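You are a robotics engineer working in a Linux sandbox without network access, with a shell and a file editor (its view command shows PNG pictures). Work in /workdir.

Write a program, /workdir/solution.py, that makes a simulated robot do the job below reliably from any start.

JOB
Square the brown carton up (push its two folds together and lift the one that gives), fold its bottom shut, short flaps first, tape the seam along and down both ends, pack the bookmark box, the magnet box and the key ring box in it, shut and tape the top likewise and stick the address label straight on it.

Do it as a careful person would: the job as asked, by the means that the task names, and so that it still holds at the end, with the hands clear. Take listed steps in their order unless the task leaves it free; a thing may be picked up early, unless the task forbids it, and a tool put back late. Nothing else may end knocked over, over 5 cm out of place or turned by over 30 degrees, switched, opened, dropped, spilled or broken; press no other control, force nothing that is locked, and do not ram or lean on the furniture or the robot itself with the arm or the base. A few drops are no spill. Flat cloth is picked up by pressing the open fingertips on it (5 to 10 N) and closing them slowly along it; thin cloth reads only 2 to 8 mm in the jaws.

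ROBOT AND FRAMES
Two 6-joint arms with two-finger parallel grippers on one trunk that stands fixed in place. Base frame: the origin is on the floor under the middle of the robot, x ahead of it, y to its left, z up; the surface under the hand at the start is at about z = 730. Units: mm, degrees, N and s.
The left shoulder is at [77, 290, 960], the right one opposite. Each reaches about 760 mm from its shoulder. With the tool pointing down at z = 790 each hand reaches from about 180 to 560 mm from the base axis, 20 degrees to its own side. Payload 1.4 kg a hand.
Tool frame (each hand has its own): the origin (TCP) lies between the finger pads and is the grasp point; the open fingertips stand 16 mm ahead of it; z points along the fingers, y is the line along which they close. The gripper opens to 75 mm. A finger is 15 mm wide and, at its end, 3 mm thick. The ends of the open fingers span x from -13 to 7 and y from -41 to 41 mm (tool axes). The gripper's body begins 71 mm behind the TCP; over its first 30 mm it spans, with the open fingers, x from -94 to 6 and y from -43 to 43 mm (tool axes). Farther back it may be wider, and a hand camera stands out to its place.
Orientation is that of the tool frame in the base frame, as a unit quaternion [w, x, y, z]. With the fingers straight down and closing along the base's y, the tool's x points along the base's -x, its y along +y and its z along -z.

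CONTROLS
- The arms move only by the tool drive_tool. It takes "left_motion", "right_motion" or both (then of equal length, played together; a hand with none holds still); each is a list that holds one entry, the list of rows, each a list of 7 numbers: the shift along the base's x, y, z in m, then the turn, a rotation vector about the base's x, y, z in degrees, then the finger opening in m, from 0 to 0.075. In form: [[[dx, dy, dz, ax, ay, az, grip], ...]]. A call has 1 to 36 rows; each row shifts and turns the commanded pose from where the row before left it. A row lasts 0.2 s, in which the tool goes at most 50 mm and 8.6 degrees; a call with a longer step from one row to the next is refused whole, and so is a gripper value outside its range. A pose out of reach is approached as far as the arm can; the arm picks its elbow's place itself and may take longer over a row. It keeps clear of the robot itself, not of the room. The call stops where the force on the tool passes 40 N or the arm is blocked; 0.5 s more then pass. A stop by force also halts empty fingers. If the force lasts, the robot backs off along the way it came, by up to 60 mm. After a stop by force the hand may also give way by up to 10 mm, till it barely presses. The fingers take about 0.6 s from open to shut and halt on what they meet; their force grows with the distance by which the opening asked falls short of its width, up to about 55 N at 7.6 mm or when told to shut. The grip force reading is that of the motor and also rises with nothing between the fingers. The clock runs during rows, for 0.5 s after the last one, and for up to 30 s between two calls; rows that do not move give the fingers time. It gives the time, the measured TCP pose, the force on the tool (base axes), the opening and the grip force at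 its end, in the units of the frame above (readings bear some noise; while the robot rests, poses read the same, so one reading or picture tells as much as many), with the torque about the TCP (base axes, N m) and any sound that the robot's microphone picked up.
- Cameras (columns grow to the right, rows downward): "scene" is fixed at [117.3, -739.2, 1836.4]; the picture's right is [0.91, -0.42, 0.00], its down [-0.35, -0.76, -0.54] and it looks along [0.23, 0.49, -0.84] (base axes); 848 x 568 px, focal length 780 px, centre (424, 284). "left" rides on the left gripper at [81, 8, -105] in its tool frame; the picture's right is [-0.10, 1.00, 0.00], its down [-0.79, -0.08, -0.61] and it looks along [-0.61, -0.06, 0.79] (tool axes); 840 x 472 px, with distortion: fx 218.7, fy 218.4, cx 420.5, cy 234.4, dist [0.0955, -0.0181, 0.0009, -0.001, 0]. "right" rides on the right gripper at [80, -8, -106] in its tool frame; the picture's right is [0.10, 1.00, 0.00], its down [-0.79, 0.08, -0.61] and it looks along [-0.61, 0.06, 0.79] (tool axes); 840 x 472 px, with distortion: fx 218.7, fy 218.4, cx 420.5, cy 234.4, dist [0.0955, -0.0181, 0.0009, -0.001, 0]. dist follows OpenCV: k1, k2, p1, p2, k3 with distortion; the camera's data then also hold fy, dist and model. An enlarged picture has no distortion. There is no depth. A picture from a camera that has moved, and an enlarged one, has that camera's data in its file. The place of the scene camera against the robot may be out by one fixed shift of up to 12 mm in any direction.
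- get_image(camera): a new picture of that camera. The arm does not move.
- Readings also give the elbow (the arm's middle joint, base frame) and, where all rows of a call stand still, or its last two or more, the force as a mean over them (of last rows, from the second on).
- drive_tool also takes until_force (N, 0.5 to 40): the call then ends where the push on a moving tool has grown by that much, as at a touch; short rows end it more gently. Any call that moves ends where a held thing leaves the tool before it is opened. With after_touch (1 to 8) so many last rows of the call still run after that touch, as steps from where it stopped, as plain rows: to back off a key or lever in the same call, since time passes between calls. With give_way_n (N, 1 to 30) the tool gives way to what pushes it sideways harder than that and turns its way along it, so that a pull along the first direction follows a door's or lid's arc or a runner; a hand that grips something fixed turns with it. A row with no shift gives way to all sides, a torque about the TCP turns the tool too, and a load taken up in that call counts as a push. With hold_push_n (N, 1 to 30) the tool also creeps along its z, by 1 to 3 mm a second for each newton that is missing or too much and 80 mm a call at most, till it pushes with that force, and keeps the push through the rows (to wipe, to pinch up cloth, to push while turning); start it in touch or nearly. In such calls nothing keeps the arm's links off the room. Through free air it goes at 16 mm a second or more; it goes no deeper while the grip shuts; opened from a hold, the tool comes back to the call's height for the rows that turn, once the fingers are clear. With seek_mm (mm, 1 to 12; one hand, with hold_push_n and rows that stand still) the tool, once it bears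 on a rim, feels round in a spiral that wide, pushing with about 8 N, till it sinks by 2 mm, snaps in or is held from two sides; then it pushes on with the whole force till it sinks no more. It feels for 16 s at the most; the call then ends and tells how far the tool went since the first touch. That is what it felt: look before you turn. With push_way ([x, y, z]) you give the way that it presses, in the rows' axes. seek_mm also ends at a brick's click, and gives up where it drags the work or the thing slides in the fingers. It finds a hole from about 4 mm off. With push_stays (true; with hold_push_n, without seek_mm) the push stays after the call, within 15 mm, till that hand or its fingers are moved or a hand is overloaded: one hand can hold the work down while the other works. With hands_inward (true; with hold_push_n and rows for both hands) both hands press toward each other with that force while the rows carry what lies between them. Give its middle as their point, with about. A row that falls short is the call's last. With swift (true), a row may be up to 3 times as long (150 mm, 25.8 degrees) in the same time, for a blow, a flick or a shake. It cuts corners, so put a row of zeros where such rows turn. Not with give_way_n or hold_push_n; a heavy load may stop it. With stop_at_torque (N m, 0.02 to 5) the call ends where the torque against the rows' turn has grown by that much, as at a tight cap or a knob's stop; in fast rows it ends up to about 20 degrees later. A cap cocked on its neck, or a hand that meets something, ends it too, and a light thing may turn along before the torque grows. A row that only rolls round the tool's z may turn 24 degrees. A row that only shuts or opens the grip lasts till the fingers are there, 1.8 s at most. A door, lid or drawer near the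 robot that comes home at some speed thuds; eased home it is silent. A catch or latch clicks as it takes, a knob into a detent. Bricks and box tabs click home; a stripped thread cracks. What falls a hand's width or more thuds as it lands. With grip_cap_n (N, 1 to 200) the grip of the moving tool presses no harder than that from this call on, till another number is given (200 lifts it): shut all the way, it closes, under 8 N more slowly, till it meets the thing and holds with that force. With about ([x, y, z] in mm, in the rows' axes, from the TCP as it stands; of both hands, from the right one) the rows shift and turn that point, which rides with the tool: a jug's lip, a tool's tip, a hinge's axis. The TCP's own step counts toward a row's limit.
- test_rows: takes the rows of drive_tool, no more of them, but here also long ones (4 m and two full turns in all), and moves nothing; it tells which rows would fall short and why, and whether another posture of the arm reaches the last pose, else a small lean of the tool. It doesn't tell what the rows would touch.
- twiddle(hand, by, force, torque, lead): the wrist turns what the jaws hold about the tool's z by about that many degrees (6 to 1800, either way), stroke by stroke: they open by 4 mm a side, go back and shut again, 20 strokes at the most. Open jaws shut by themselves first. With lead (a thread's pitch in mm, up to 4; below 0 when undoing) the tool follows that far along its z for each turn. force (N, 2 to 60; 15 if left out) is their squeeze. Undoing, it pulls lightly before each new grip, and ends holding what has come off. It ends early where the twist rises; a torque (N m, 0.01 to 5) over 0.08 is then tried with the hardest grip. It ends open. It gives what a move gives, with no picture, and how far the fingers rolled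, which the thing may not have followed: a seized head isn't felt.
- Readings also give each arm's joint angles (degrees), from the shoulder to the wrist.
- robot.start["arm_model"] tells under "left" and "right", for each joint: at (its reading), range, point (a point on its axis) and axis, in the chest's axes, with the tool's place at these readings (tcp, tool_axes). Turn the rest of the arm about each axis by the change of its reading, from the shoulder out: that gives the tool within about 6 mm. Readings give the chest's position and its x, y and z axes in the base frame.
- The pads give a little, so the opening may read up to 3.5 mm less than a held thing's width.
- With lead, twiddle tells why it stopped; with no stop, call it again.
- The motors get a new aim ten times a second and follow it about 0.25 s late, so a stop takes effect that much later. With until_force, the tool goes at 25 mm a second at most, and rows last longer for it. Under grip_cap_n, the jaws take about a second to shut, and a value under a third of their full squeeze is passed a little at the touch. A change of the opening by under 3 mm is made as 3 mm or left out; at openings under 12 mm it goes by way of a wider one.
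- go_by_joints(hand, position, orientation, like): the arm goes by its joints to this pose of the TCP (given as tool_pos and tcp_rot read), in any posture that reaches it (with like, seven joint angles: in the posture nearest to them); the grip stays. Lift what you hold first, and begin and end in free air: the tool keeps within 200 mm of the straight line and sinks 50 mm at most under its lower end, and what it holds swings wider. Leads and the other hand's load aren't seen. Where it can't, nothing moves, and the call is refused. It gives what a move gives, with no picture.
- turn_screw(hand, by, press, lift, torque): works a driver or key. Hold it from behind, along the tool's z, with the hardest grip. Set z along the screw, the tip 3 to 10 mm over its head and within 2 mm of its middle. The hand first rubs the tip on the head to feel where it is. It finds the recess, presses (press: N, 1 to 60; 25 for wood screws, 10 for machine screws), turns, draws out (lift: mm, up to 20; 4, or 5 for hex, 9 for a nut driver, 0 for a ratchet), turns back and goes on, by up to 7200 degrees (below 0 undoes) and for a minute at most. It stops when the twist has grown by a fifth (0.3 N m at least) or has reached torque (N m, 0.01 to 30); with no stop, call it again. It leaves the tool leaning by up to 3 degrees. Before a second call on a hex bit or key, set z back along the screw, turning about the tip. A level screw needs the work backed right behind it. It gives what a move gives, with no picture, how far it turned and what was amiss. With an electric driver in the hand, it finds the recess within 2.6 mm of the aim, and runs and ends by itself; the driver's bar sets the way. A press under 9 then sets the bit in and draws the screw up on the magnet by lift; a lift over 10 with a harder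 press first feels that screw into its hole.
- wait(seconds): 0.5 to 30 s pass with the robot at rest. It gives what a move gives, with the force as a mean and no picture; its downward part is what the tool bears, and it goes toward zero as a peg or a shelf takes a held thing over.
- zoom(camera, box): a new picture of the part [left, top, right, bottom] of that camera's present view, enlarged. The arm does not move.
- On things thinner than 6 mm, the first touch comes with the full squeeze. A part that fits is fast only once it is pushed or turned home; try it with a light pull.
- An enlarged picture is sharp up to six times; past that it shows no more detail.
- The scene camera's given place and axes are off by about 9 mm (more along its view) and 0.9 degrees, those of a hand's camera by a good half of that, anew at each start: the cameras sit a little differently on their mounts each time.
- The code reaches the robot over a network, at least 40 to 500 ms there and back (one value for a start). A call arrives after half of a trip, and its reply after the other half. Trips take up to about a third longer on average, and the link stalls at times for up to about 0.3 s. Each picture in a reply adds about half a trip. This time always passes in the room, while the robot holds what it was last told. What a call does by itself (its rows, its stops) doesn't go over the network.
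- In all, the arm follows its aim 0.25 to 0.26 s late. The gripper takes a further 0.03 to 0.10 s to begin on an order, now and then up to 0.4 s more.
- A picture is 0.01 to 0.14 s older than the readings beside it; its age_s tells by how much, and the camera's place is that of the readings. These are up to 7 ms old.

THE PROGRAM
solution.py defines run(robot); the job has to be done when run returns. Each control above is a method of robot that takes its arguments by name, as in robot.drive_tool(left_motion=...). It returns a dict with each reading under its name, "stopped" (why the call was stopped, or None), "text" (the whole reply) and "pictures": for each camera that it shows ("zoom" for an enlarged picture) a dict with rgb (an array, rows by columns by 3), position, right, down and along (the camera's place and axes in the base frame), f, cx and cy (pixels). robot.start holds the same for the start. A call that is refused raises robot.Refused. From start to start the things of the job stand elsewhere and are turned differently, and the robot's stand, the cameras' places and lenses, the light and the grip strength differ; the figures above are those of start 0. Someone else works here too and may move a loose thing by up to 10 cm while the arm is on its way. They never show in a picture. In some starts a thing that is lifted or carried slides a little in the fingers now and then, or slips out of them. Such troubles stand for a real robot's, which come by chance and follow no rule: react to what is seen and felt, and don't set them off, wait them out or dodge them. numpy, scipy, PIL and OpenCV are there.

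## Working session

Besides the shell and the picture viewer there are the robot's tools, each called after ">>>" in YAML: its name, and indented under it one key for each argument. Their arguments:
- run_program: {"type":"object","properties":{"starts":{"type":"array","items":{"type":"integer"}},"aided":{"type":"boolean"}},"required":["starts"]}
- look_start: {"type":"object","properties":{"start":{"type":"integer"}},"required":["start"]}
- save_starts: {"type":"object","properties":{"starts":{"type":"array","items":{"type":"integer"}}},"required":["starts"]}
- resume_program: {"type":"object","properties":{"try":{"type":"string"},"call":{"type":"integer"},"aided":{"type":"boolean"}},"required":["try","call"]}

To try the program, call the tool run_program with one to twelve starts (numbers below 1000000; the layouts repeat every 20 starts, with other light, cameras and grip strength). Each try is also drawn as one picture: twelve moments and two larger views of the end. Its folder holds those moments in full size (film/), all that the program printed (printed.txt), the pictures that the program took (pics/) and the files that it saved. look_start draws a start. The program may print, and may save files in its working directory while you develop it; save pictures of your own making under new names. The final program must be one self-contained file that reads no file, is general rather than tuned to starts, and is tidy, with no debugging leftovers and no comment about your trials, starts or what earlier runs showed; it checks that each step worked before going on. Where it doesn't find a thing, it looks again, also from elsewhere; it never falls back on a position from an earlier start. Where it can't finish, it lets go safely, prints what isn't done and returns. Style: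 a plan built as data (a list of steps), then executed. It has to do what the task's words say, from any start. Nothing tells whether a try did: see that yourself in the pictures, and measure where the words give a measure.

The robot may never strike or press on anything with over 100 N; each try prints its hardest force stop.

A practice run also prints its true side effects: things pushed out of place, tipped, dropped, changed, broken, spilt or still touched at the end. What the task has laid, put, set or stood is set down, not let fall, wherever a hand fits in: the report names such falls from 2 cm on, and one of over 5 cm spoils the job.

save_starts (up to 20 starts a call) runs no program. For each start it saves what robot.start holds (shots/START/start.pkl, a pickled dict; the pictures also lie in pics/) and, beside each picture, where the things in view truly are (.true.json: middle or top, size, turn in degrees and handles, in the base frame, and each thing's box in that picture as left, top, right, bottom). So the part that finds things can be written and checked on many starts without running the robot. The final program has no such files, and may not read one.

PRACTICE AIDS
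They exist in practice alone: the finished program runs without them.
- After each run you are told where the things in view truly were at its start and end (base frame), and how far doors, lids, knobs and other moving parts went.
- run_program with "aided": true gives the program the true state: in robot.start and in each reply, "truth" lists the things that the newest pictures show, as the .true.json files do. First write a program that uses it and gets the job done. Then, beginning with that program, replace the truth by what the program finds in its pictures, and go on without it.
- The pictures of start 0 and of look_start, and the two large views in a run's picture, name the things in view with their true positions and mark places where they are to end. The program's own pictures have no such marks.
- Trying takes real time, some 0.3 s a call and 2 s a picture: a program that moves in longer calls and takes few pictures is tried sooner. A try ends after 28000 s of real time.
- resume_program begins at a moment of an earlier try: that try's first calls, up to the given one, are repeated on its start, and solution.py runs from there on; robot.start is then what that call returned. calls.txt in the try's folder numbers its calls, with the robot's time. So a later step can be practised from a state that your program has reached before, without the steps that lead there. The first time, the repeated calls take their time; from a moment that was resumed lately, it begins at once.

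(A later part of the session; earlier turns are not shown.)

```bash
cd /workdir/dev; for f in c1.py c2.py c4.py c7.py c8.py c9.py; do echo "##### $f"; cat $f; done
```

```text
##### c1.py
def cframe(b):
    t=b.truth['brown carton']; Q=Rz(t['yaw']+90); return V(*t['centre'][:2],730)+Q@[0,110,0],Q
def arc(th): t=np.radians(th); return V(0,160*(1-np.cos(t)),160*np.sin(t))
def crack(b):
    A,Q=cframe(b)
    RL=Q@Ry(-27)@tool(-90); RR=Q@Rx(22)@tool(0)
    pl=A+Q@[-144,-125,0]-RL@TIP; pr=A+Q@[-55,-392,0]-RR@TIP
    b.go(dict(left=(pl+[0,0,150],RL,0),right=(pr+[0,0,150],RR,0)),dict(left=(pl+[0,0,15],),right=(pr+[0,0,15],)),tag='over')
    touch(b,'right'); shift(b,'right',[0,0,2])
    touch(b,'left'); shift(b,'left',[0,0,7]); shift(b,'left',[20,0,0],v=4)
    touch(b,'left'); p,R=b.pose('left'); b.go(dict(left=loaded('left',p+[0,0,-1],R,[0,0,-16])))
    b.go(dict(right=(b.cmd['right'][0]+[-2,18,0],)),v=3,tag='right in')
    p0=b.cmd['right'][0]
    b.go(*[dict(right=(p0+Q@(arc(th)+[-4,5,0]),)) for th in(5,10,15,20,25,30,35)],v=6,tag='crack')
    b.go(*[dict(right=(p0+Q@(arc(th)+[-4,0,0]),)) for th in(30,25,20,15,10)],dict(right=(p0+Q@[0,-20,15],)),v=8,tag='back')
    shift(b,'left',[-10,0,60],tag='free')
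##### c2.py
def square(b,top=177,slide=140):
    A,Q=cframe(b); th0=b.truth['left wall']['now']
    RL=Q@Rx(-30)@tool(0); RR=lambda th:Q@Rx(np.interp(th,[10,45,90,170],[40,50,40,10]))@tool(0,np.interp(th,[10,80,130,170],[0,20,20,5]))
    L=A+Q@[0,10,0]; C=A+Q@[0,-380,3.4]
    def right(th,pre,off=0):
        t=np.radians(th); d=unit([0,220+160*np.cos(t),-160*np.sin(t)]) if th<=90 else V(0,.8,-.6) if th<110 else V(0,0,-1)
        depth=np.interp(th,[10,50,90,120,170],[13,12,10,7,0])
        return (C+Q@(arc(th)+pre*d+[0,off,0])-RR(th)@[3,0,16-depth],RR(th),18)
    p=right(th0,-22)[0]
    b.go(dict(left=(L+[0,0,70]-RL@TIP,RL),right=(p+[0,0,60],RR(th0),18)),dict(left=(L+[0,0,15]-RL@TIP,),right=(p+[0,0,3],)),tag='folds')
    touch(b,'left'); shift(b,'left',[0,0,-1.5])
    for th in(th0,15,30,45,60,75,86):
        b.go(dict(right=right(th,np.interp(th,[10,90],[18,12]))),v=8,tag=f'th{th}')
        if th==30 and b.truth['left wall']['now']<15: b.look(); return
    b.go({h:(b.cmd[h][0]+Q@[0,-slide,0],) for h in H},v=10,tag='slide')
    b.go(dict(left=(b.cmd['left'][0]+[0,25,15],)),dict(left=(b.cmd['left'][0]+[0,250,170],)),tag='left off')
    A,Q=cframe(b); C=A+Q@[0,-380,3.4]
    for peak in(150,top):
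        for th in[t for t in(100,115,130,150,165,177) if t<=peak]:
            b.go(dict(right=right(th,np.interp(th,[90,120],[6,2]))),v=10,tag=f'th{th}')
        b.go(*[dict(right=right(th,0)) for th in(165,150,130,115,100,90,80) if th<peak],v=12,tag=f'back')
        b.go(dict(right=(b.cmd['right'][0]+[0,-30,30],)),tag='off'); b.wait(2); b.show('w')
        if peak<top: b.go(dict(right=right(b.truth['left wall']['now'],0)),dict(right=right(88,4)),v=8)
##### c4.py
def carton(b):
    """centre of the tube, its axes and shear from the truth"""
    T=b.truth; th=T['left wall']['now']; c=(V(*T['left wall']['centre'])+T['right wall']['centre'])/2
    x=-unit(T['left wall']['axis']); y=V(*T['left wall']['centre'])-T['right wall']['centre']
    y=unit(y-x*(x@y)); s=V(0,-np.cos(np.radians(th)),np.sin(np.radians(th)))
    y=rv(x*np.degrees(np.arctan2(-1.7*2*np.cos(np.radians(th)),223)))@y
    return c,np.column_stack([x,y,np.cross(x,y)]),th
def turn(b,c1,R1,ends,th=None,g=40,sq=8,at=(0,0)):
    c0,R0,th0=carton(b); th=th or th0; lo=lambda R:730+lowest(R,th,ends)
    c0[2]=lo(R0)
    path=turn_path(c0,R0,V(*c1,lo(R1)),R1,lambda R:lo(R)+18)
    G={h:side_grip(h,path,th,g,ends,at) for h in H}; print([(round(r[0]),r[4:]) for r in G.values()])
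    def hands(c,R,d,up=0):
        if d<0: return {h:(*loaded(h,c+R@(G[h][1]-2*G[h][3]),R@G[h][2],R@G[h][3]*d),g) for h in H}
        return {h:(c+R@(G[h][1]+d*G[h][3])+[0,0,up],R@G[h][2],g) for h in H}
    b.go(hands(c0,R0,45,110),tag='above'); b.go(hands(c0,R0,45),hands(c0,R0,15),tag='beside')
    b.go(hands(c0,R0,-sq),v=6,tag='squeeze',lax=True); print(carton(b)[0],rotvec(carton(b)[1]@R0.T))
    for k in((1,2),(3,4,5,6),(7,8,9),(10,)):
        b.go(*[hands(*path[i],-sq) for i in k],v=12,w=5,tag='turn'); c,R,_=carton(b); print('   err',c-path[k[-1]][0],rotvec(R@path[k[-1]][1].T))
        if np.linalg.norm(c-path[k[-1]][0])>40: b.look(); raise RuntimeError('lost')
    b.go(hands(*path[-1],10),v=8,lax=True); b.go(hands(*path[-1],45),tag='let go'); b.go(hands(*path[-1],60,90),tag='up')
##### c7.py
SIDE={'left':1,'right':-1}
def fold(b,short,peak,r=60,g=0,off=0,tilt=35,pitch=18,zc=None):
    c,Q=upright(b); half,top=(111.7,47) if short else (81.7,51)
    out={h:(Q[:,1] if short else Q[:,0])*k for h,k in SIDE.items()}
    def pt(h,phi,lift):
        n=out[h]; co,si=cs(phi); return c+n*(half-r*si+lift*co)+V(0,0,top+r*co+lift*si)+(Q[:,0]*off if short else Q[:,1]*SIDE[h]*off*min(1,max(0,phi-20)/30))
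    R={h:(Q if k>0 else Rz(-12)@Q)@Ry(-pitch)@tool(-90*k,tilt) for h,k in SIDE.items()}
    at=lambda phi,lift,up=0:{h:(pt(h,phi,lift)-R[h]@TIP+[0,0,up],R[h],g) for h in H}
    travel(b,**at(0,40,45)); b.go(at(0,40),at(0,20),tag='beside')
    for a,e in((0,30),(30,60),(60,90),(90,peak)):
        b.go(*[at(f,3) for f in np.linspace(a,e,4)[1:]],v=8,tag=f'fold{e}')
    b.look(); b.go(*[at(f,5) for f in(90,70)],at(70,5,75),v=10,tag='off'); b.wait(3); b.show('rest')
def longs(b,spot,yaw,ga=76):
    c,Q=upright(b)
    def B(k,phi,back=0,g=0):
        M=Q@Ry(-k*phi); R=M@tool(-90,ga); return (c+Q@[k*81.7,86,51]+M@[0,0,58]-back*R[:,2],R,g)
    def on(k,phi,lift,u,r=55): co,si=cs(phi); return c+Q@[k*(81.7-r*si+lift*co),u,51+r*co+lift*si]
    travel(b,right=PARK['right'],left=B(1,0,70,50)); b.go(dict(left=B(1,0,0,50))); b.go(dict(left=B(1,0)),tag='pinch')
    c0=c; y0=np.degrees(np.arctan2(Q[1,0],Q[0,0])); st=[]
    for t in np.linspace(0,1,6)[1:]: c=c0+(V(*spot,c0[2])-c0)*t; Q=Rz(y0+(yaw-y0)*t); st.append(dict(left=B(1,0)))
    b.go(*st,v=12,w=4); b.look(); b.show('moved')
    if not DRY: c2,Q2=upright(b); print(c2-c,rotvec(Q2@Q.T))
    else: b.truth['left wall']['centre']=c+Q@[0,111,0]; b.truth['right wall']['centre']=c-Q@[0,111,0]; b.note=lambda r:0; c2,Q2=c,Q
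    RA=Q2@tool(0,15); pa=c2+Q2@[-35,0,47]-RA@TIP
    travel(b,right=(pa+Q@[-20,0,125],Q@tool(0,25),75)); b.go(dict(right=(pa+[0,0,35],RA)),dict(right=(pa+[0,0,-5],),v=10),tag='hold')
    b.go(*[dict(left=B(1,f)) for f in(10,20,30,42)],w=5,tag='42')
    RP=Q@Ry(-18)@tool(-90,0); A=lambda phi,lift,up=0:(on(1,phi,lift,-45,62)-RP@TIP+[0,0,up],RP,0)
    b.go(dict(right=(pa+Q@[-10,0,110],Q@tool(0,22))),dict(left=B(1,54)),dict(left=B(1,66),right=A(66,5,70)),dict(right=A(66,5,10)),dict(right=A(66,-2),v=5),tag='A on')
    b.go(dict(left=B(1,66,0,26)),lax=True,tag='open'); b.go(dict(left=B(1,66,70,26)),tag='B off')
    b.go(dict(right=A(78,0)),dict(right=(*loaded('right',*A(90,2)[:2],[0,0,-8]),0)),v=8,tag='far90')
    c,Q=upright(b)
    travel(b,left=B(-1,0,70,50)); b.go(dict(left=B(-1,0,0,50))); b.go(dict(left=B(-1,0)),tag='pinch')
    b.go(*[dict(left=B(-1,f)) for f in(10,20,30,42)],w=5,tag='42'); b.go(*[dict(left=B(-1,f)) for f in(54,68)],w=5,tag='68'); b.look()
    b.go(*[dict(left=B(-1,f)) for f in(54,38)],w=5,tag='38')
    b.go(dict(left=B(-1,38,0,34)),lax=True,tag='open'); b.go(dict(left=B(-1,38,70,34)),tag='B off')
    c,Q=upright(b)
    RN=Q@tool(-90,40); N=lambda phi,lift,up=0,F=0:(*loaded('left',on(-1,phi,lift,72,62)+Q@[19,0,up]-RN@TIP,RN,Q@[F*cs(phi)[0],0,-F*cs(phi)[1]]),34)
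    travel(b,left=N(36,20,45)); b.go(dict(left=N(36,15)))
    b.go(*[dict(left=N(f,2,0,F)) for f,F in((36,0),(48,1),(60,2.5))],v=8,tag='near60'); b.go(*[dict(left=N(f,2,0,F)) for f,F in((75,4),(90,6))],v=8,tag='near90')
    b.go(dict(left=N(90,5,0,12),right=(b.cmd['right'][0]+[0,0,10],)),v=4); shift(b,'right',[0,0,70]); b.show('held')
##### c8.py
ROLLER=V(142,-51,0); N0=np.array([[0,1,0],[0,0,-1],[-1,0,0.]])
GP,GR=V(-38,-17,0),tool(0,18,180)
def gun(b):
    b.look('right'); t=[t for n,t in b.truth.items() if 'gun' in n]
    return {k:t[0].get(k) for k in('centre','yaw','tilt','handles')} if t else dict(centre=[439,-498,759],yaw=3)
def take_gun(b):
    travel(b,right=(V(400,-510,900),tool(0),60)); t=gun(b); print(t); c=V(*t['centre']); Q=Rz(t['yaw']); h='right'
    G=V(-60,-17,0); at=lambda Q,up,g:{h:(c+Q@G+[0,0,up],Q@tool(0),g)}
    travel(b,**at(Q,110,60)); b.go(at(Q,0,60),tag='at handle'); b.go(at(Q,0,0),grip_cap_n=200,tag='grip')
    Q1=Rz(45); b.go(at(Q,15,0),v=8,tag='lift'); print(gun(b)); b.go(at(Q1,15,0),at(Q1,0,0),v=8,w=5,tag='turned'); b.go(at(Q1,0,60)); b.go(at(Q1,120,60))
    t=gun(b); print(t); c=V(*t['centre']); Q=Q1 if DRY else Rz(t['yaw'])
    at=lambda up,g:{h:(c+Q@GP+[0,0,up],Q@GR,g)}
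    travel(b,**at(110,60)); b.go(at(0,60),tag='at handle'); b.go(at(0,0),tag='grip'); print(gun(b)); b.go(at(120,0),v=15,tag='lift'); b.zoom_at(c+[0,0,120],250); print(gun(b))
def gunpose(c,Q,u,dz,psi,w=0):
    R=Q@Rz(-90)@N0@Rz(psi); o=c+Q@[w,u,52.7+dz]; return (o+R@(GP-ROLLER),R@GR,0)
def gunframe(b):
    t=gun(b); p,R=b.pose('right'); Rg=R@GR.T
    if DRY: return p+Rg@(ROLLER-GP),Rg
    a=unit(Rg@[-94,-17,0]); m=unit(V(*t['handles'][0])-t['centre']); Rg=rv(np.degrees(np.cross(a,m)))@Rg
    return V(*t['centre'])+Rg@ROLLER,Rg
def where(b,tag,pic=True):
    b.look(); c,Q=upright(b); o,Rg=gunframe(b); print('   ',tag,'roller w,u,dz',Q.T@(o-c)-[0,0,52.7],'rot',rotvec(Q.T@Rg@(Rz(-90)@N0).T),'c',c)
    if pic: b.zoom_at(o,200)
class Gun:
    def __init__(s,b,c,Q): s.b,s.c,s.Q=b,c+[0,0,52.7],Q; s.dp=V(0,0,0); s.dR=np.eye(3); s.off=V(0,0,0); s.offR=np.eye(3)
    def rot(s,psi): return s.Q@Rz(-90)@N0@Rz(psi)
    def read(s):
        p,R=s.b.pose('right'); R=R@GR.T; return s.Q.T@(p+R@(ROLLER-GP)-s.c)+s.off,s.offR@R
    def calib(s):
        o,Rg=gunframe(s.b); x,R=s.read(); s.off=s.off+s.Q.T@(o-s.c)-x; s.offR=Rg@R.T@s.offR; print('off',s.off,rotvec(s.offR))
    def at(s,u,dz,psi,pu=0,pz=0):
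        R=s.dR@s.rot(psi); p=s.c+s.Q@(V(0,u,dz)+s.dp)+R@(GP-ROLLER)
        return dict(right=(*loaded('right',p,R@GR,s.Q@[0,pu,-pz],GR.T@(ROLLER-GP),(V(0,0,4.6),GR.T@(V(20,-10,0)-GP))),0))
    def go(s,u,dz,psi,pu=0,pz=0,free=(1,1,1),v=8,tag=None):
        s.b.go(s.at(u,dz,psi,pu,pz),v=v,w=4); x,R=s.read(); s.dp=s.dp+.7*V(*free)*(V(0,u,dz)-x)
        e=s.Q.T@rotvec(s.rot(psi)@R.T)*V(min(free),1,1); s.dR=rv(s.Q@e*.5)@s.dR
        print('#%d'%s.b.n,tag or '',(u,dz,psi),'at',x,'e',e,'dp',s.dp,'F',s.Q.T@s.b.force('right'),'L',s.Q.T@s.b.force('left'))
def gun_boxes(o,R):
    at=lambda p:o+R@(V(*p)-ROLLER)
    return [box(at((45,8,0)),R@Rz(a),[52,22,29]) for a in(0,45,90,135)]+[box(at((-80,-17,0)),R,[75,11,20]),box(at((115,-35,0)),R,[38,28,29])]
##### c9.py
def put_gun(b,c,yaw):
    Q=Rz(yaw); at=lambda up,g:dict(right=(V(*c,759+up)+Q@GP,Q@GR,g))
    travel(b,**at(150,0)); b.go(at(35,0),tag='above'); print(gun(b))
    b.go(at(-10,0),v=4,until_force=4,tag='down'); print(gun(b)); b.go(dict(right=(None,None,60)),lax=True); shift(b,'right',[0,0,130]); print(gun(b))
def grip(h,c,R,beta,i,side,at,off):
    k=1 if h=='left' else -1; n=V(0,k,0); d=V(np.sin(np.radians(beta)),0,-np.cos(np.radians(beta)))
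    z=-n*cs(i)[0]+d*cs(i)[1]; Rt=frame(z,side*n); tip=V(7,0,16) if side<0 else V(-13,0,14)
    p=c+R@(n*(113.4+max(off,-2))+at-Rt@tip)
    return (*loaded(h,p,R@Rt,R@n*min(off,0),tip),44)
def tip_over(b,s1,y1,sq=7,az=22,v=12,groups=((1,2),(3,4),(5,6,7),(8,)),come=True):
    c,Q=upright(b); s0=c[:2]; y0=np.degrees(np.arctan2(Q[1,0],Q[0,0])); P=[]
    for t,k,up in((0,0,0),(0,.1,32),(15,.3,32),(30,.5,32),(45,.7,32),(60,.85,32),(75,1,32),(90,1,28),(90,1,5)):
        R=Rz(y0+(y1-y0)*k)@Ry(t); low=max(-(R@V(x,0,z))[2] for x in(-83.4,83.4) for z in(-131,53))
        P.append((V(*(s0+(V(*s1)-s0)*k),730+low+up),R))
    G=dict(left=(60,35,1,V(0,0,az)),right=(70,55,-1,V(0,0,az)))
    def at(i,off,up=0): return {h:grip(h,P[i][0]+[0,0,up],P[i][1],*G[h],off) for h in H}
    if come: travel(b,**at(0,45,100)); b.go(at(0,45))
    b.go(at(0,15),tag='beside')
    b.go(at(0,-sq),v=5,tag='squeeze')
    for k in groups:
        b.go(*[at(i,-sq) for i in k],v=v,w=v*.42,tag='turn'); b.look(); c,R,_=carton(b); print('   err',c-P[k[-1]][0],rotvec(R@(P[k[-1]][1]@Ry(-90)).T))
    b.go(at(8,10),v=6,lax=True); b.go(at(8,45),at(8,60,50),tag='let go'); travel(b,left=(V(400,250,980),tool(-20,20)),right=(V(400,-380,980),tool(0,20)))
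def rigid(b):
    t=b.truth['left wall']; a=unit(t['axis']); e=unit(V(*t['pivot'])-t['centre']); n=unit(np.cross(e,a)); return V(*t['centre'])+111.7*n,a,n
def upright(b):
    c,a,n=rigid(b); d=-n if n[1]<0 else n; return c,Rz(np.degrees(np.arctan2(d[1],d[0]))-90)
def carton(b):
    """tube x points from the end that is to go up"""
    c,a,n=rigid(b); x=a; y=-n; return c,np.column_stack([x,y,np.cross(x,y)]),90
```

```bash
cd /workdir/dev; for f in t23.py t24.py t25.py t26.py t27.py t28.py g12.py; do echo "##### $f"; cat $f; done; ls ../runs/053_start7 ../runs/053_start7/pics | head -40
```

```text
##### t23.py
def run(robot):
    b=Bot(robot); b.look(); b.show('start')
    longs(b,(410,-100),46); travel(b,right=PARK['right']); b.look(); b.show('x'); c,Q=upright(b)
    take_gun(b); travel(b,right=gunpose(c,Q,-200,30,5),tag='up'); b.go(dict(right=gunpose(c,Q,-165,-30,5)),tag='beside'); b.look()
##### t24.py
def run(robot):
    b=Bot(robot); b.g['left']=34; b.look(); b.show('start'); c,Q=upright(b)
    shift(b,'left',Q@[0,6,9],v=4,tag='less'); c,Q=upright(b); G=Gun(b,c,Q)
    G.calib(); G.go(-150,-42,2); G.go(-135,-42,2); G.calib(); G.go(-128,-42,2)
    for dz in(-42,-24,-6): G.go(-125,dz,2,pu=4.5,free=(1,0,1))
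    G.go(-124,7,2,pu=1,free=(1,0,1)); G.go(-120,16,4,free=(1,0,1));  G.go(-108,15,8,free=(1,0,1))
    for u in(-104,-80,-55,-30,-5,15): G.go(u,11.5,10,pz=7,free=(1,1,0))
    where(b,'top')
    RN=b.pose('left')[1]; b.go(dict(left=(b.pose('left')[0]+[0,0,3],RN)),v=4,tag='L easy'); shift(b,'left',[0,0,30],tag='L up')
    RA=Q@tool(-135,48,-30); A=lambda u,w,up,F=0:(*loaded('left',c+Q@[w,u,52.7+up]-RA@TIP,RA,[0,0,-F]),0)
    b.go(dict(left=(b.cmd['left'][0]+Q@[70,20,15],)),dict(left=A(30,110,40)),tag='L aside')
    for u,ps in((40,20),(62,30),(84,40),(104,48)): G.go(u,11.5,ps,pz=7,free=(1,1,0))
    where(b,'edge')
    b.go(dict(left=A(-15,50,30)),dict(left=A(-15,50,6))); b.go(dict(left=A(-15,50,3,13)),v=5,tag='anchor'); b.look()
##### t25.py
def run(robot):
    b=Bot(robot); b.look(); b.show('start'); c,Q=upright(b); G=Gun(b,c,Q)
    G.calib(); G.go(135,14,50,free=(1,0,0)); G.go(140,-20,50); G.go(132,-22,50); where(b,'beside',False)
    for dz in(-22,-8,-25,-42): G.go(125,dz,50,pu=-4.5,free=(1,0,1))
    where(b,'wall',False); G.go(140,-42,50,free=(1,0,1))
    for u,dz,ps in((150,-42,35),(165,-42,20),(185,-30,20),(205,-10,20),(230,20,20),(230,60,20)): G.go(u,dz,ps)
    b.look()
    b.go(dict(right=(b.cmd['right'][0]+[0,0,40],)),dict(left=(b.cmd['left'][0]+[0,0,80],)))
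    travel(b,left=(c+Q@[170,150,150],Q@tool(-110,40)))
    travel(b,right=gunpose(c,Q,-200,60,5))
    p=c+Q@[0,210,20]; travel(b,left=(p,Q@tool(-90,55),75)); b.look('left'); b.look('left',[210,40,630,280]); b.look()
##### t26.py
def run(robot):
    b=Bot(robot); b.look(); b.show('start'); c,Q=upright(b); G=Gun(b,c,Q)
    b.sync('left'); b.go(dict(left=(b.cmd['left'][0]+[0,0,70],))); travel(b,left=(V(480,330,1000),tool(10,25)),tag='L away')
    b.look(); c,Q=upright(b); G=Gun(b,c,Q); G.calib()
    for u,dz,ps in((160,-42,45),(175,-42,35),(190,-42,25),(200,-42,20),(210,-42,15),(220,-42,10),(230,-42,10),(240,-42,10),(240,40,10)):
        G.go(u,dz,ps)
    b.look(); b.show('x')
    travel(b,right=gunpose(c,Q,-200,60,5))
    p=c+Q@[0,210,20]; travel(b,left=(p,Q@tool(-90,55),75)); b.look('left'); b.look('left',[210,40,630,280]); b.look()
##### t27.py
def run(robot):
    b=Bot(robot); b.look(); b.show('start'); c,Q=upright(b)
    travel(b,right=gunpose(c,Q,-200,60,5)); put_gun(b,(439,-498),45); b.look(); tip_over(b,(420,-60),0); b.look()
##### t28.py
def run(robot):
    b=Bot(robot); b.look(); b.show('start')
    pass
    for g,f,pt in((16,-14,V(0,0,-26)),(16,-14,V(55,0,10))):
        G=dict(left=(60,35,1,pt),right=(60,55,-1,pt))
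        b.look(); c,Q=upright(b); E=c+Q@[83,0,-131]; print(g,f)
        def at(off,t=0,up=0): return {h:(*grip(h,E+Q@Ry(t)@[-83,0,131]+[0,0,up],Q@Ry(t),*G[h],off)[:2],g) for h in H}
        b.go(at(15)); b.go(at(f),v=5)
        for t in(10,20,30,45,60,75,90):
            b.go(*[at(f,t-k,4) for k in(5,0)],v=5,w=2.5); b.look(); cc,R,_=carton(b); e=rotvec(R@Ry(90)); print('    ',t,cc,e,b.force('left'),b.force('right'),b.pose('left')[0])
            if abs(e[1]-t)>15: break
        else: b.go(at(15,90),lax=True); return
        b.go(at(15,t),lax=True); b.go(at(25))
##### g12.py
from hdr import *
def side_tool(head,e,k):
    """pointing along heading, e below the level, jaws closing in the upright plane; k=+1: camera on the left of the heading"""
    z=Rz(head)@V(cs(e)[0],0,-cs(e)[1]); return frame(z,k*(Rz(head)@V(0,1,0)))
for spot,yaw in(((400,-50),90),((400,-50),75),((360,-50),75),((400,-50),60)):
    Q=Rz(yaw); E=V(*spot,730)+Q@[-83,0,0]; print(spot,yaw)
    for k in(1,-1):
      for dh in(0,-15,-30):
        o=[]
        for th in(30,45,60,75,83,90):
            P=E+Q@Ry(-th)@[0,0,184]; r=[]
            for e in(10,15,20,25,30,35,40,45):
                R=side_tool(yaw+dh,e,k); tip=P+25*R[:,2]-[0,0,8]; tip[2]=max(tip[2],735)
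                q,m=ik('right',tip-R@TIP,R)
                if q is None or m<5: continue
                Pp=hull('right',tip-R@TIP,R,0,q); Pp=Pp[np.linalg.norm(Pp[:,:3]-tip,axis=1)>40]
                if min(gap_to(Pp,B) for B in(PLATE,TABLE))>6: r.append(e)
            o.append(min(r) if r else None)
        if any(o): print('   k',k,'dh',dh,o)
../runs/053_start7:
calls.txt
film
film.png
log.txt
pics
printed.txt
rec.pkl
solution.py

../runs/053_start7/pics:
254_scene.json
254_scene.png
255_scene.json
255_scene.png
259_right.json
259_right.png
261_right.json
261_right.png
264_right.json
264_right.png
266_scene.json
266_scene.png
269_scene.json
269_scene.png
272_scene.json
272_scene.png
274_scene.json
274_scene.png
276_scene.json
276_scene.png
278_scene.json
278_scene.png
282_scene.json
282_scene.png
```

View /workdir/start0/pics/000_scene.png

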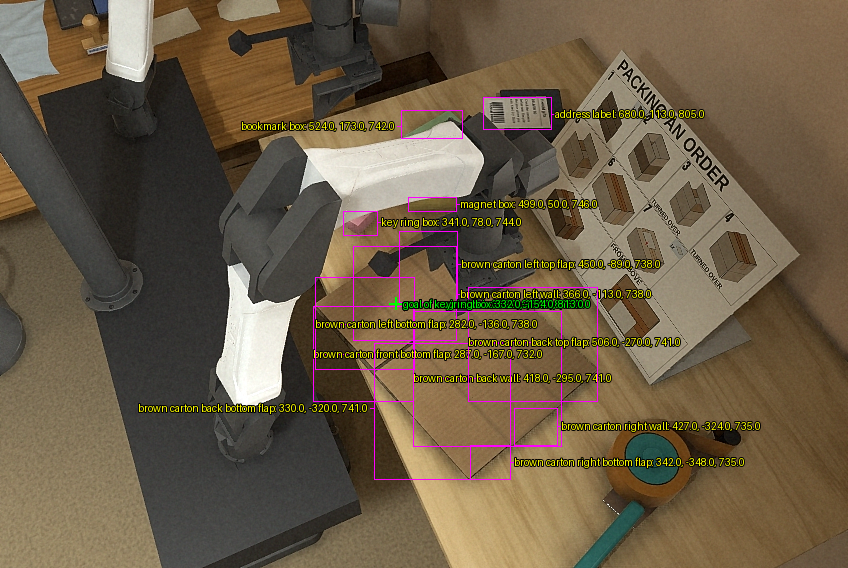

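View /workdir/w/lay.png

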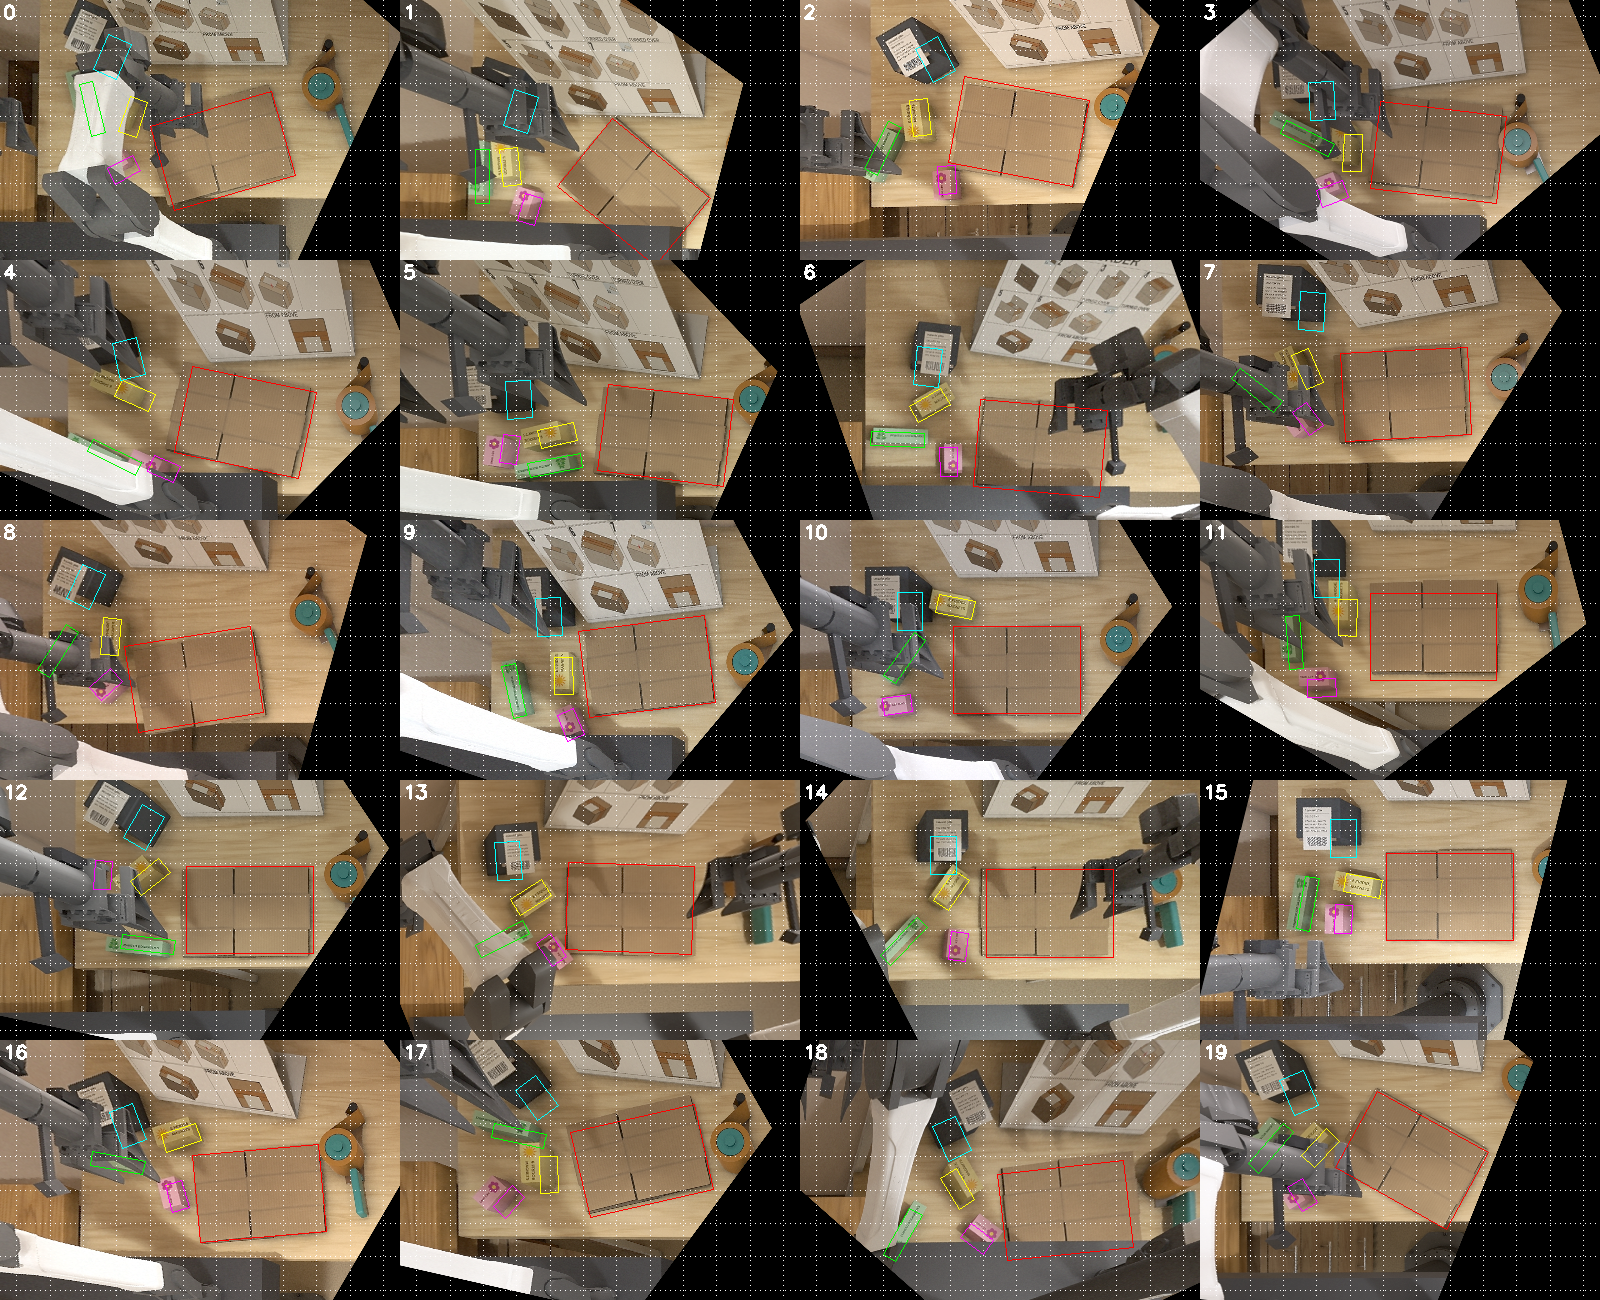

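```bash
cd /workdir/dev; cat lay.py cam.py an.py mont.py; cat ../shots/7/pics/000_scene.true.json 2>/dev/null | head -c 5000; ls ../shots/7 ../shots/7/pics; ls ../shots
```

```text
from u import *
import pickle
def truth(s):
    T={}
    for f in glob.glob(f'/workdir/shots/{s}/pics/*.true.json'):
        for t in json.load(open(f))['things']: T[t['name']]=t
    if 'brown carton' not in T:
        for n,t in list(T.items()):
            if n=='brown carton inside': Q=Rz(t['yaw']+90); T['brown carton']=dict(centre=np.array(t['top'])+Q@[45,0,-81],yaw=t['yaw'])
    return T
def start(s):
    S=pickle.load(open(f'/workdir/shots/{s}/start.pkl','rb'))
    S['pictures']={n:{k:(np.array(v) if isinstance(v,list) else v) for k,v in c.items()} for n,c in S['pictures'].items()}
    return S
if __name__=='__main__':
  ims=[]
  for s in range(20):
    T=truth(s); c=start(s)['pictures']['scene']
    im=ortho(c,730,850,450,1200,780,3.)
    im=(255*(im/255.)**.75).astype('u1')
    px=lambda p:(int((450-p[1])/3),int((850-p[0])/3))
    for x in range(100,850,100): im[int((850-x)/3),::5]=255
    for y in range(-700,450,100): im[::5,int((450-y)/3)]=255
    if 'brown carton' in T:
      t=T['brown carton']; Q=Rz(t['yaw']+90)
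      cv2.polylines(im,[np.array([px(t['centre']+Q@[a,b,0]) for a,b in((131,110),(131,-270),(-131,-270),(-131,110))])],True,(255,0,0),1)
    for n,col in(('bookmark box',(0,255,0)),('magnet box',(255,255,0)),('key ring box',(255,0,255)),('address label',(0,255,255))):
        if n in T:
            t=T[n]; Q=Rz(t['yaw']); a,b=np.array(t['size'][:2])/2
            cv2.polylines(im,[np.array([px(t['centre']+Q@[i*a,j*b,0]) for i,j in((1,1),(1,-1),(-1,-1),(-1,1))])],True,col,1)
    cv2.putText(im,str(s),(3,18),0,.6,(255,255,255),2); ims.append(im)
  save(np.vstack([np.hstack(ims[i:i+4]) for i in range(0,20,4)]),'lay')
def project(c,P):
    d=np.asarray(P,float)-c['position']; z=d@np.asarray(c['along']); zz=np.maximum(z,1e-3)
    x=(d@np.asarray(c['right']))/zz; y=(d@np.asarray(c['down']))/zz
    if c.get('dist') is not None:
        k1,k2,p1,p2,k3=c['dist']; r2=np.minimum(x*x+y*y,4.5); k=1+k1*r2+k2*r2*r2
        x,y=x*k+2*p1*x*y+p2*(r2+2*x*x),y*k+p1*(r2+2*y*y)+2*p2*x*y
    return np.stack([c['cx']+c['f']*x,c['cy']+c.get('fy',c['f'])*y],-1),z
def ortho(c,z=730,x0=800,y0=400,W=1200,Hh=750,res=1.):
    u,v=np.meshgrid(np.arange(int(W/res)),np.arange(int(Hh/res)))
    P=np.stack([x0-v*res,y0-u*res,np.full(u.shape,float(z))],-1)
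    uv,d=project(c,P); uv[d<10]=-100
    return cv2.remap(c['rgb'],uv[...,0].astype('f4'),uv[...,1].astype('f4'),cv2.INTER_LINEAR)
from kin import *
import pickle,glob,os,sys
def recs(run=None):
    d=sorted(glob.glob('/workdir/runs/*'),key=os.path.getmtime)[-1] if run is None else glob.glob(f'/workdir/runs/{run}*')[0]
    f=open(glob.glob(d+'/**/rec.pkl',recursive=True)[0],'rb'); o=[]
    while True:
        try: o.append(pickle.load(f))
        except EOFError: return o
#!/usr/bin/env python3
"""mont.py [run] [film|pics] [cols] [scale] [idx...] -> w/a.png"""
import sys,glob,os
from PIL import Image,ImageDraw
a=sys.argv[1:]
run=sorted(glob.glob('/workdir/runs/*'),key=os.path.getmtime)[-1] if not a or a[0]=='-' else glob.glob(f'/workdir/runs/{a[0]}*')[0]
sub=a[1] if len(a)>1 else 'pics'; cols=int(a[2]) if len(a)>2 else 3; sc=float(a[3]) if len(a)>3 else .6
fs=sorted(glob.glob(f'{run}/{sub}/*.png'))
if sub=='pics': fs=[f for f in fs if not os.path.basename(f).startswith('000')]
if len(a)>4:
    sel=[]
    for x in a[4:]:
        if ':' in x: sel+=fs[slice(*[int(y) if y else None for y in x.split(':')])]
        else: sel.append(fs[int(x)])
    fs=sel
W,Hh=int(848*sc),int(568*sc)
im=Image.new('RGB',(W*cols,Hh*((len(fs)+cols-1)//cols)))
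for i,f in enumerate(fs):
    b=Image.open(f).convert('RGB'); k=min(W/b.width,Hh/b.height); b=b.resize((int(b.width*k),int(b.height*k)),Image.LANCZOS).point(lambda v:255*(v/255)**.8)
    ImageDraw.Draw(b).text((3,3),os.path.basename(f),fill=(255,255,0)); im.paste(b,((i%cols)*W,(i//cols)*Hh))
im.save('/workdir/w/a.png'); print(run,len(fs),im.size)
{"time_s": 0.0, "things": [{"name": "brown carton", "centre": [443.0, -89.0, 732.0], "size": [220.0, 101.0, 4.0], "yaw": -87.0, "tilt": 0, "foot_top_z": [730.0, 733.0]}, {"name": "bookmark box", "centre": [459.0, 279.0, 742.0], "size": [160.0, 42.0, 24.0], "yaw": 51.0, "tilt": 0, "foot_top_z": [730.0, 754.0]}, {"name": "brown carton inside", "top": [399.0, -92.0, 813.0], "size": [208.0, 148.0], "yaw": -87.0}, {"name": "magnet box", "centre": [523.0, 127.0, 746.0], "size": [110.0, 55.0, 32.0], "yaw": 24.0, "tilt": 0, "foot_top_z": [730.0, 762.0], "box": [282, 133, 362, 207]}, {"name": "key ring box", "centre": [373.0, 126.0, 744.0], "size": [85.0, 52.0, 28.0], "yaw": -145.0, "tilt": 0, "foot_top_z": [730.0, 758.0], "box": [191, 201, 239, 245]}, {"name": "address label", "centre": [695.0, 114.0, 805.0], "size": [76.0, 114.0, 0.0], "yaw": -94.0, "tilt": 0, "foot_top_z": [804.0, 806.0], "box": [382, 73, 477, 127]}, {"name": "brown carton left bottom flap", "centre": [354.0, -64.0, 738.0], "handles": [[323.0, -92.0, 739.0]], "moves": "turns", "axis": [0.06, -1.0, 0.03], "pivot": [395.0, -62.0, 738.0], "now": 0.0, "shut_open": [90.0, 0.0], "box": [219, 262, 338, 373]}, {"name": "brown carton front bottom flap", "centre": [352.0, -94.0, 732.0], "handles": [[318.0, -61.0, 732.0]], "moves": "turns", "axis": [-0.06, 1.0, 0.0], "pivot": [393.0, -92.0, 732.0], "now": 0.0, "shut_open": [90.0, 0.0], "box": [217, 293, 336, 416]}, {"name": "brown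 carton left wall", "centre": [441.0, -59.0, 738.0], "moves": "turns", "axis": [-1.0, -0.06, 0.0], "pivot": [446.0, -139.0, 739.0], "now": 2.0, "shut_open": [90.0, 0.0], "box": [273, 229, 404, 340]}, {"name": "brown carton back bottom flap", "centre": [361.0, -254.0, 741.0], "handles": [[331.0, -292.0, 741.0]], "moves": "turns", "axis": [0.06, -1.0, 0.0], "pivot": [402.0, -252.0, 741.0], "now": 0.0, "shut_open": [90.0, 0.0], "box": [279, 343, 448, 524]}, {"name": "brown carton right bottom flap", "centre": [367.0, -284.0, 735.0], "handles": [[333.0, -260.0, 734.0]], "moves": "turns", "axis": [-0.06, 1.0, -0.03], "pivot": [408.0, -282.0, 735.0], "now": -0.0, "shut_open": [90.0, 0.0], "box": [388, 480, 448, 523]}, {"name": "brown carton back wall", "centre": [452.0, -249.0, 741.0], "moves": "turns", "axis": [-1.0, -0.06, 0.0], "pivot": [459.0, -359.0, 739.0], "now": 178.0, "shut_open": [90.0, 0.0], "box": [336, 301, 524, 482]}, {"name": "brown carton left top flap", "centre": [529.0, -54.0, 738.0], "handles": [[561.0, -52.0, 738.0]], "moves": "turns", "axis": [-0.06, 1.0, -0.03], "pivot": [488.0, -56.0, 738.0], "now": 0.0, "shut_open": [90.0, 0.0], "box": [336, 205, 454, 301]}, {"name": "brown carton front top flap", "centre": [534.0, -84.0, 732.0], "handles": [[567.0, -82.0, 732.0]], "moves": "turns", "axis": [0.06, -1.0, 0.0], "pivot": [494.0, -86.0, 732.0], "now": 0.0, "shut_open": [90.0, 0.0], "box": [387, 206, 456, 302]}, {"name": "brown carton right wall", "centre": [454.0, -279.0, 735.0], "moves": "turns", "axis": [-1.0, -0.06, 0.0], "pivot": [450.0, -199.0, 733.0], "now": 2.0, "shut_open": [90.0, 0.0], "box": [453, 433, 521, 481]}, {"name": "chipboard gift tag", "centre": [170.0, 690.0, 761.0], "size": [120.0, 76.0, 2.0], "yaw": 6.0, "tilt": 0, "foot_top_z": [760.0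, 762.0]}]}../shots/7:
pics
start.pkl

../shots/7/pics:
000_left.json
000_left.png
000_left.true.json
000_right.json
000_right.png
000_right.true.json
000_scene.json
000_scene.png
000_scene.true.json
0
1
10
11
12
13
14
15
16
17
18
19
2
3
4
5
6
7
8
9
```

```bash
cd /workdir/dev; cat > c10.py <<'E'
def side_tool(head,e,k):
    z=Rz(head)@V(cs(e)[0],0,-cs(e)[1]); return frame(z,k*(Rz(head)@V(0,1,0)))
def legged(c,R): return [box(c+R@[0,0,-39],R,[83.4,113.4,92])]
def best_tool(h,way,cands,g=0,skip=22):
    """way: (tip, frame, obstacles); the tool is frame@cand"""
    best=(-1e9,)
    for key,R0 in cands:
        m=1e9
        for p,F,obs in way:
            R=F@R0; q,k=ik(h,p-R@TIP,R); m=min(m,k)
            if m<max(best[0],0): m=-1e9; break
            P=hull(h,p-R@TIP,R,g,q); d=np.linalg.norm(P[:,:3]-p,axis=1); P=P[d>skip+g/2]; d=d[d>skip+g/2]
            for B in[PLATE,TABLE,*obs]:
                e=np.abs((P[:,:3]-B[0])@B[1])-B[2]; e=np.linalg.norm(np.maximum(e,0),axis=1)+np.minimum(e.max(1),0)-P[:,3]
                m=min(m,(e*np.maximum(1,90/d)).min())
        if m>best[0]: best=(m,key,R0)
    print('best',h,best[:2]); return best[2]
def yaw_of(Q): return np.degrees(np.arctan2(Q[1,0],Q[0,0]))
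CANDS=[((az,t,ro),tool(az,t,ro)) for az in range(-180,180,20) for t in(10,20,30,40,50,60) for ro in range(-180,180,30)]
def steer(b,spot,yaw1):
    c0,Q0=upright(b); y0=yaw_of(Q0); s=1 if yaw1>y0 else -1
    P=[(c0+(V(*spot,c0[2])-c0)*t,Rz(y0+(yaw1-y0)*t)) for t in np.linspace(0,1,5)]
    pt=lambda h,c,Q,off:c+Q@[SIDE[h]*(83.4+3+off),SIDE[h]*s*70,15]
    R={h:best_tool(h,[(pt(h,c,Q,0),np.eye(3),legged(c,Q)) for c,Q in P[::2]]+[(pt(h,c0,Q0,25)+[0,0,60],np.eye(3),[])],CANDS) for h in H}
    at=lambda c,Q,off,up=0:{h:(pt(h,c,Q,off)+[0,0,up]-R[h]@TIP,R[h],0) for h in H}
    travel(b,**at(*P[0],25,60)); b.go(at(*P[0],25),tag='beside'); b.go(at(*P[0],0),v=8)
    b.go(*[at(*p,0) for p in P[1:]],v=8,tag='steer'); b.go(at(*P[-1],25)); b.look(); c,Q=upright(b); print('steered',c,yaw_of(Q))
def tip(b,c=None,Q=None):
    if c is None: c,Q=upright(b)
    E=V(c[0],c[1],730)+Q@[-83.4,0,0]; I=np.eye(3)
    body=lambda th:(E+Q@Ry(-th)@[83.4,0,131],Q@Ry(-th))
    lp=lambda th,off=0:E+Q@Ry(-th)@[166.8+3+off,0,168]
    RL=best_tool('left',[(lp(t),I,legged(*body(t))) for t in(0,20,40)],CANDS)
    foot=E+Q@[-5,0,8]
    RF=best_tool('right',[(foot,I,legged(*body(20)))],CANDS)
    L=lambda th,off=0:(lp(th,off)-RL@TIP,RL,0)
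    def Rr(th,back=0):
        e=np.interp(th,[40,70,85],[15,15,30]); R=side_tool(yaw_of(Q)-15,e,1); tip=E+Q@Ry(-th)@[0,0,184]+(22-back)*R[:,2]-[0,0,6]; tip[2]=max(tip[2],737)
        return (tip-R@TIP,R,0)
    travel(b,left=L(0,25),right=(foot+Q@[-40,0,60]-RF@TIP,RF,0)); b.go(dict(right=(foot+Q@[-20,0,0]-RF@TIP,)),dict(right=(foot-RF@TIP,),v=8),tag='foot')
    def rep(t): b.look(); cc,RR,_=carton(b); print('   th',t,cc,'err',cc-body(t)[0],'tilt',np.degrees(np.arccos(abs(RR[2,0]))))
    b.go(*[dict(left=L(t)) for t in(0,5,10,15,20)],v=6,tag='20'); rep(20)
    b.go(dict(right=(foot-70*RF[:,2]+Q@[-20,0,0]-RF@TIP,)),dict(right=Rr(44,40)),dict(right=Rr(44)),tag='receive'); rep(20)
    b.go(*[dict(left=L(t)) for t in(25,30,35,40)],v=6,tag='40'); rep(44)
    b.go(dict(left=L(40,30)))
    for T in((50,55,60),(65,70,75),(80,85)):
        b.go(*[dict(right=Rr(t)) for t in T],v=8,tag='lower'); rep(T[-1])
    b.go(dict(right=Rr(85,45)),v=5,tag='out'); rep(90); shift(b,'right',[0,0,100])
E
cat > t29.py <<'E'
def run(robot):
    b=Bot(robot); b.look(); b.show('start')
    steer(b,(400,-50),78)
    if DRY: tip(b,V(400,-50,861),Rz(78))
    else: tip(b)
E
./mk c1.py c3.py c4.py c5.py c6.py c7.py c8.py c9.py c10.py t29.py; time ./dry 053 -1; cat /tmp/dry/log.txt | cut -c1-200; tail -5 ../runs/053_start7/calls.txt
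```

```text
DRY FAIL IndexError('tuple index out of range') [36, 513, 486, 479]
#1 start t=342 L[399.  249.8 979.1] F[ 1.8 -0.1  1. ] g44 R[ 398.3 -376.6  981.2] F[1.8 0.3 0.7] g44 in[409.0, -98.0, 906.0] y-47 w89 b:90,90,90,90 t:?,0,0,?
best left (np.float64(3.4205800150260357), (-100, 60, -90))
best right (-1000000000.0,)
225 335.1 s get_image
226 336.6 s drive_tool
227 338.3 s drive_tool
228 341.9 s drive_tool
229 342.1 s get_image
real	0m0.825s
user	0m0.869s
sys	0m0.075s
```

```bash
cd /workdir/dev; sed -i 's/if m<max(best\[0\],0): m=-1e9; break/if k<0 or m<best[0]: m=-1e9; break/' c10.py; ./mk c1.py c3.py c4.py c5.py c6.py c7.py c8.py c9.py c10.py t29.py; time ./dry 053 -1; cat /tmp/dry/log.txt | cut -c1-200; sed -n '205,216p' ../runs/053_start7/calls.txt
```

```text
dry ok
#1 start t=342 L[399.  249.8 979.1] F[ 1.8 -0.1  1. ] g44 R[ 398.3 -376.6  981.2] F[1.8 0.3 0.7] g44 in[409.0, -98.0, 906.0] y-47 w89 b:90,90,90,90 t:?,0,0,?
best left (np.float64(3.4205800150260357), (-100, 60, -90))
best right (np.float64(-3.4512448982822965), (60, 30, 150))
  >> None 2 
  >> beside 3 
#3 beside t=342 L[498.8  27.4 884. ] F[ 1.8 -0.1  1. ] g0 R[ 266.8 -135.3  888.6] F[1.8 0.3 0.7] g0 in[409.0, -98.0, 906.0] y-47 w89 b:90,90,90,90 t:?,0,0,?
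  >> None 4 
  >> steer 5 
#5 steer t=342 L[354.9  62.2 884. ] F[ 1.8 -0.1  1. ] g0 R[ 446.7 -158.7  888.6] F[1.8 0.3 0.7] g0 in[409.0, -98.0, 906.0] y-47 w89 b:90,90,90,90 t:?,0,0,?
  >> None 6 
steered [382.  -55.7 861. ] 0.0
best left (np.float64(45.195218716606966), (-80, 50, -90))
best right (np.float64(18.88526329025126), (60, 60, 90))
  >> None 8 
  >> foot 9 
#9 foot t=342 R[ 377.3 -150.   746. ] F[1.8 0.3 0.7] g0 in[409.0, -98.0, 906.0] y-47 w89 b:90,90,90,90 t:?,0,0,?
  >> 20 10 
#10 20 t=342 L[404.7 -19.1 956.2] F[ 1.8 -0.1  1. ] g0 in[409.0, -98.0, 906.0] y-47 w89 b:90,90,90,90 t:?,0,0,?
   th 20 [382.  -55.7 861. ] err [ -7.6  43.  -20.6] tilt 0.0
  >> receive 12 
#12 receive t=342 R[ 361.4 -252.8  854.8] F[1.8 0.3 0.7] g0 in[409.0, -98.0, 906.0] y-47 w89 b:90,90,90,90 t:?,0,0,?
   th 20 [382.  -55.7 861. ] err [ -7.6  43.  -20.6] tilt 0.0
  >> 40 14 
#14 40 t=342 L[388.1 -97.4 978.1] F[ 1.8 -0.1  1. ] g0 in[409.0, -98.0, 906.0] y-47 w89 b:90,90,90,90 t:?,0,0,?
   th 44 [382.  -55.7 861. ] err [  5.8 106.2 -21.2] tilt 0.0
  >> None 16 
  >> lower 17 
#17 lower t=342 R[ 354.8 -283.6  814.4] F[1.8 0.3 0.7] g0 in[409.0, -98.0, 906.0] y-47 w89 b:90,90,90,90 t:?,0,0,?
   th 60 [382.  -55.7 861. ] err [ 14.3 146.1  -6.7] tilt 0.0
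  >> lower 19 
#19 lower t=342 R[ 350.9 -301.8  769.6] F[1.8 0.3 0.7] g0 in[409.0, -98.0, 906.0] y-47 w89 b:90,90,90,90 t:?,0,0,?
   th 75 [382.  -55.7 861. ] err [ 21.2 178.5  16.5] tilt 0.0
  >> lower 21 
#21 lower t=342 R[ 349.6 -307.6  745. ] F[1.8 0.3 0.7] g0 in[409.0, -98.0, 906.0] y-47 w89 b:90,90,90,90 t:?,0,0,?
   th 85 [382.  -55.7 861. ] err [ 25.  196.4  36.5] tilt 0.0
  >> out 23 
#23 out t=342 R[ 331.9 -342.3  759.5] F[1.8 0.3 0.7] g0 in[409.0, -98.0, 906.0] y-47 w89 b:90,90,90,90 t:?,0,0,?
   th 90 [382.  -55.7 861. ] err [ 26.6 204.   47.6] tilt 0.0
  >> None 25 
205 310.2 s drive_tool
206 311.9 s drive_tool
207 312.0 s get_image
208 314.2 s drive_tool
209 314.4 s get_image
210 315.5 s drive_tool
211 317.4 s drive_tool
212 317.5 s get_image
213 317.8 s get_image
214 321.7 s drive_tool
215 323.6 s drive_tool
216 323.8 s get_image
real	0m1.024s
user	0m1.180s
sys	0m0.038s
```

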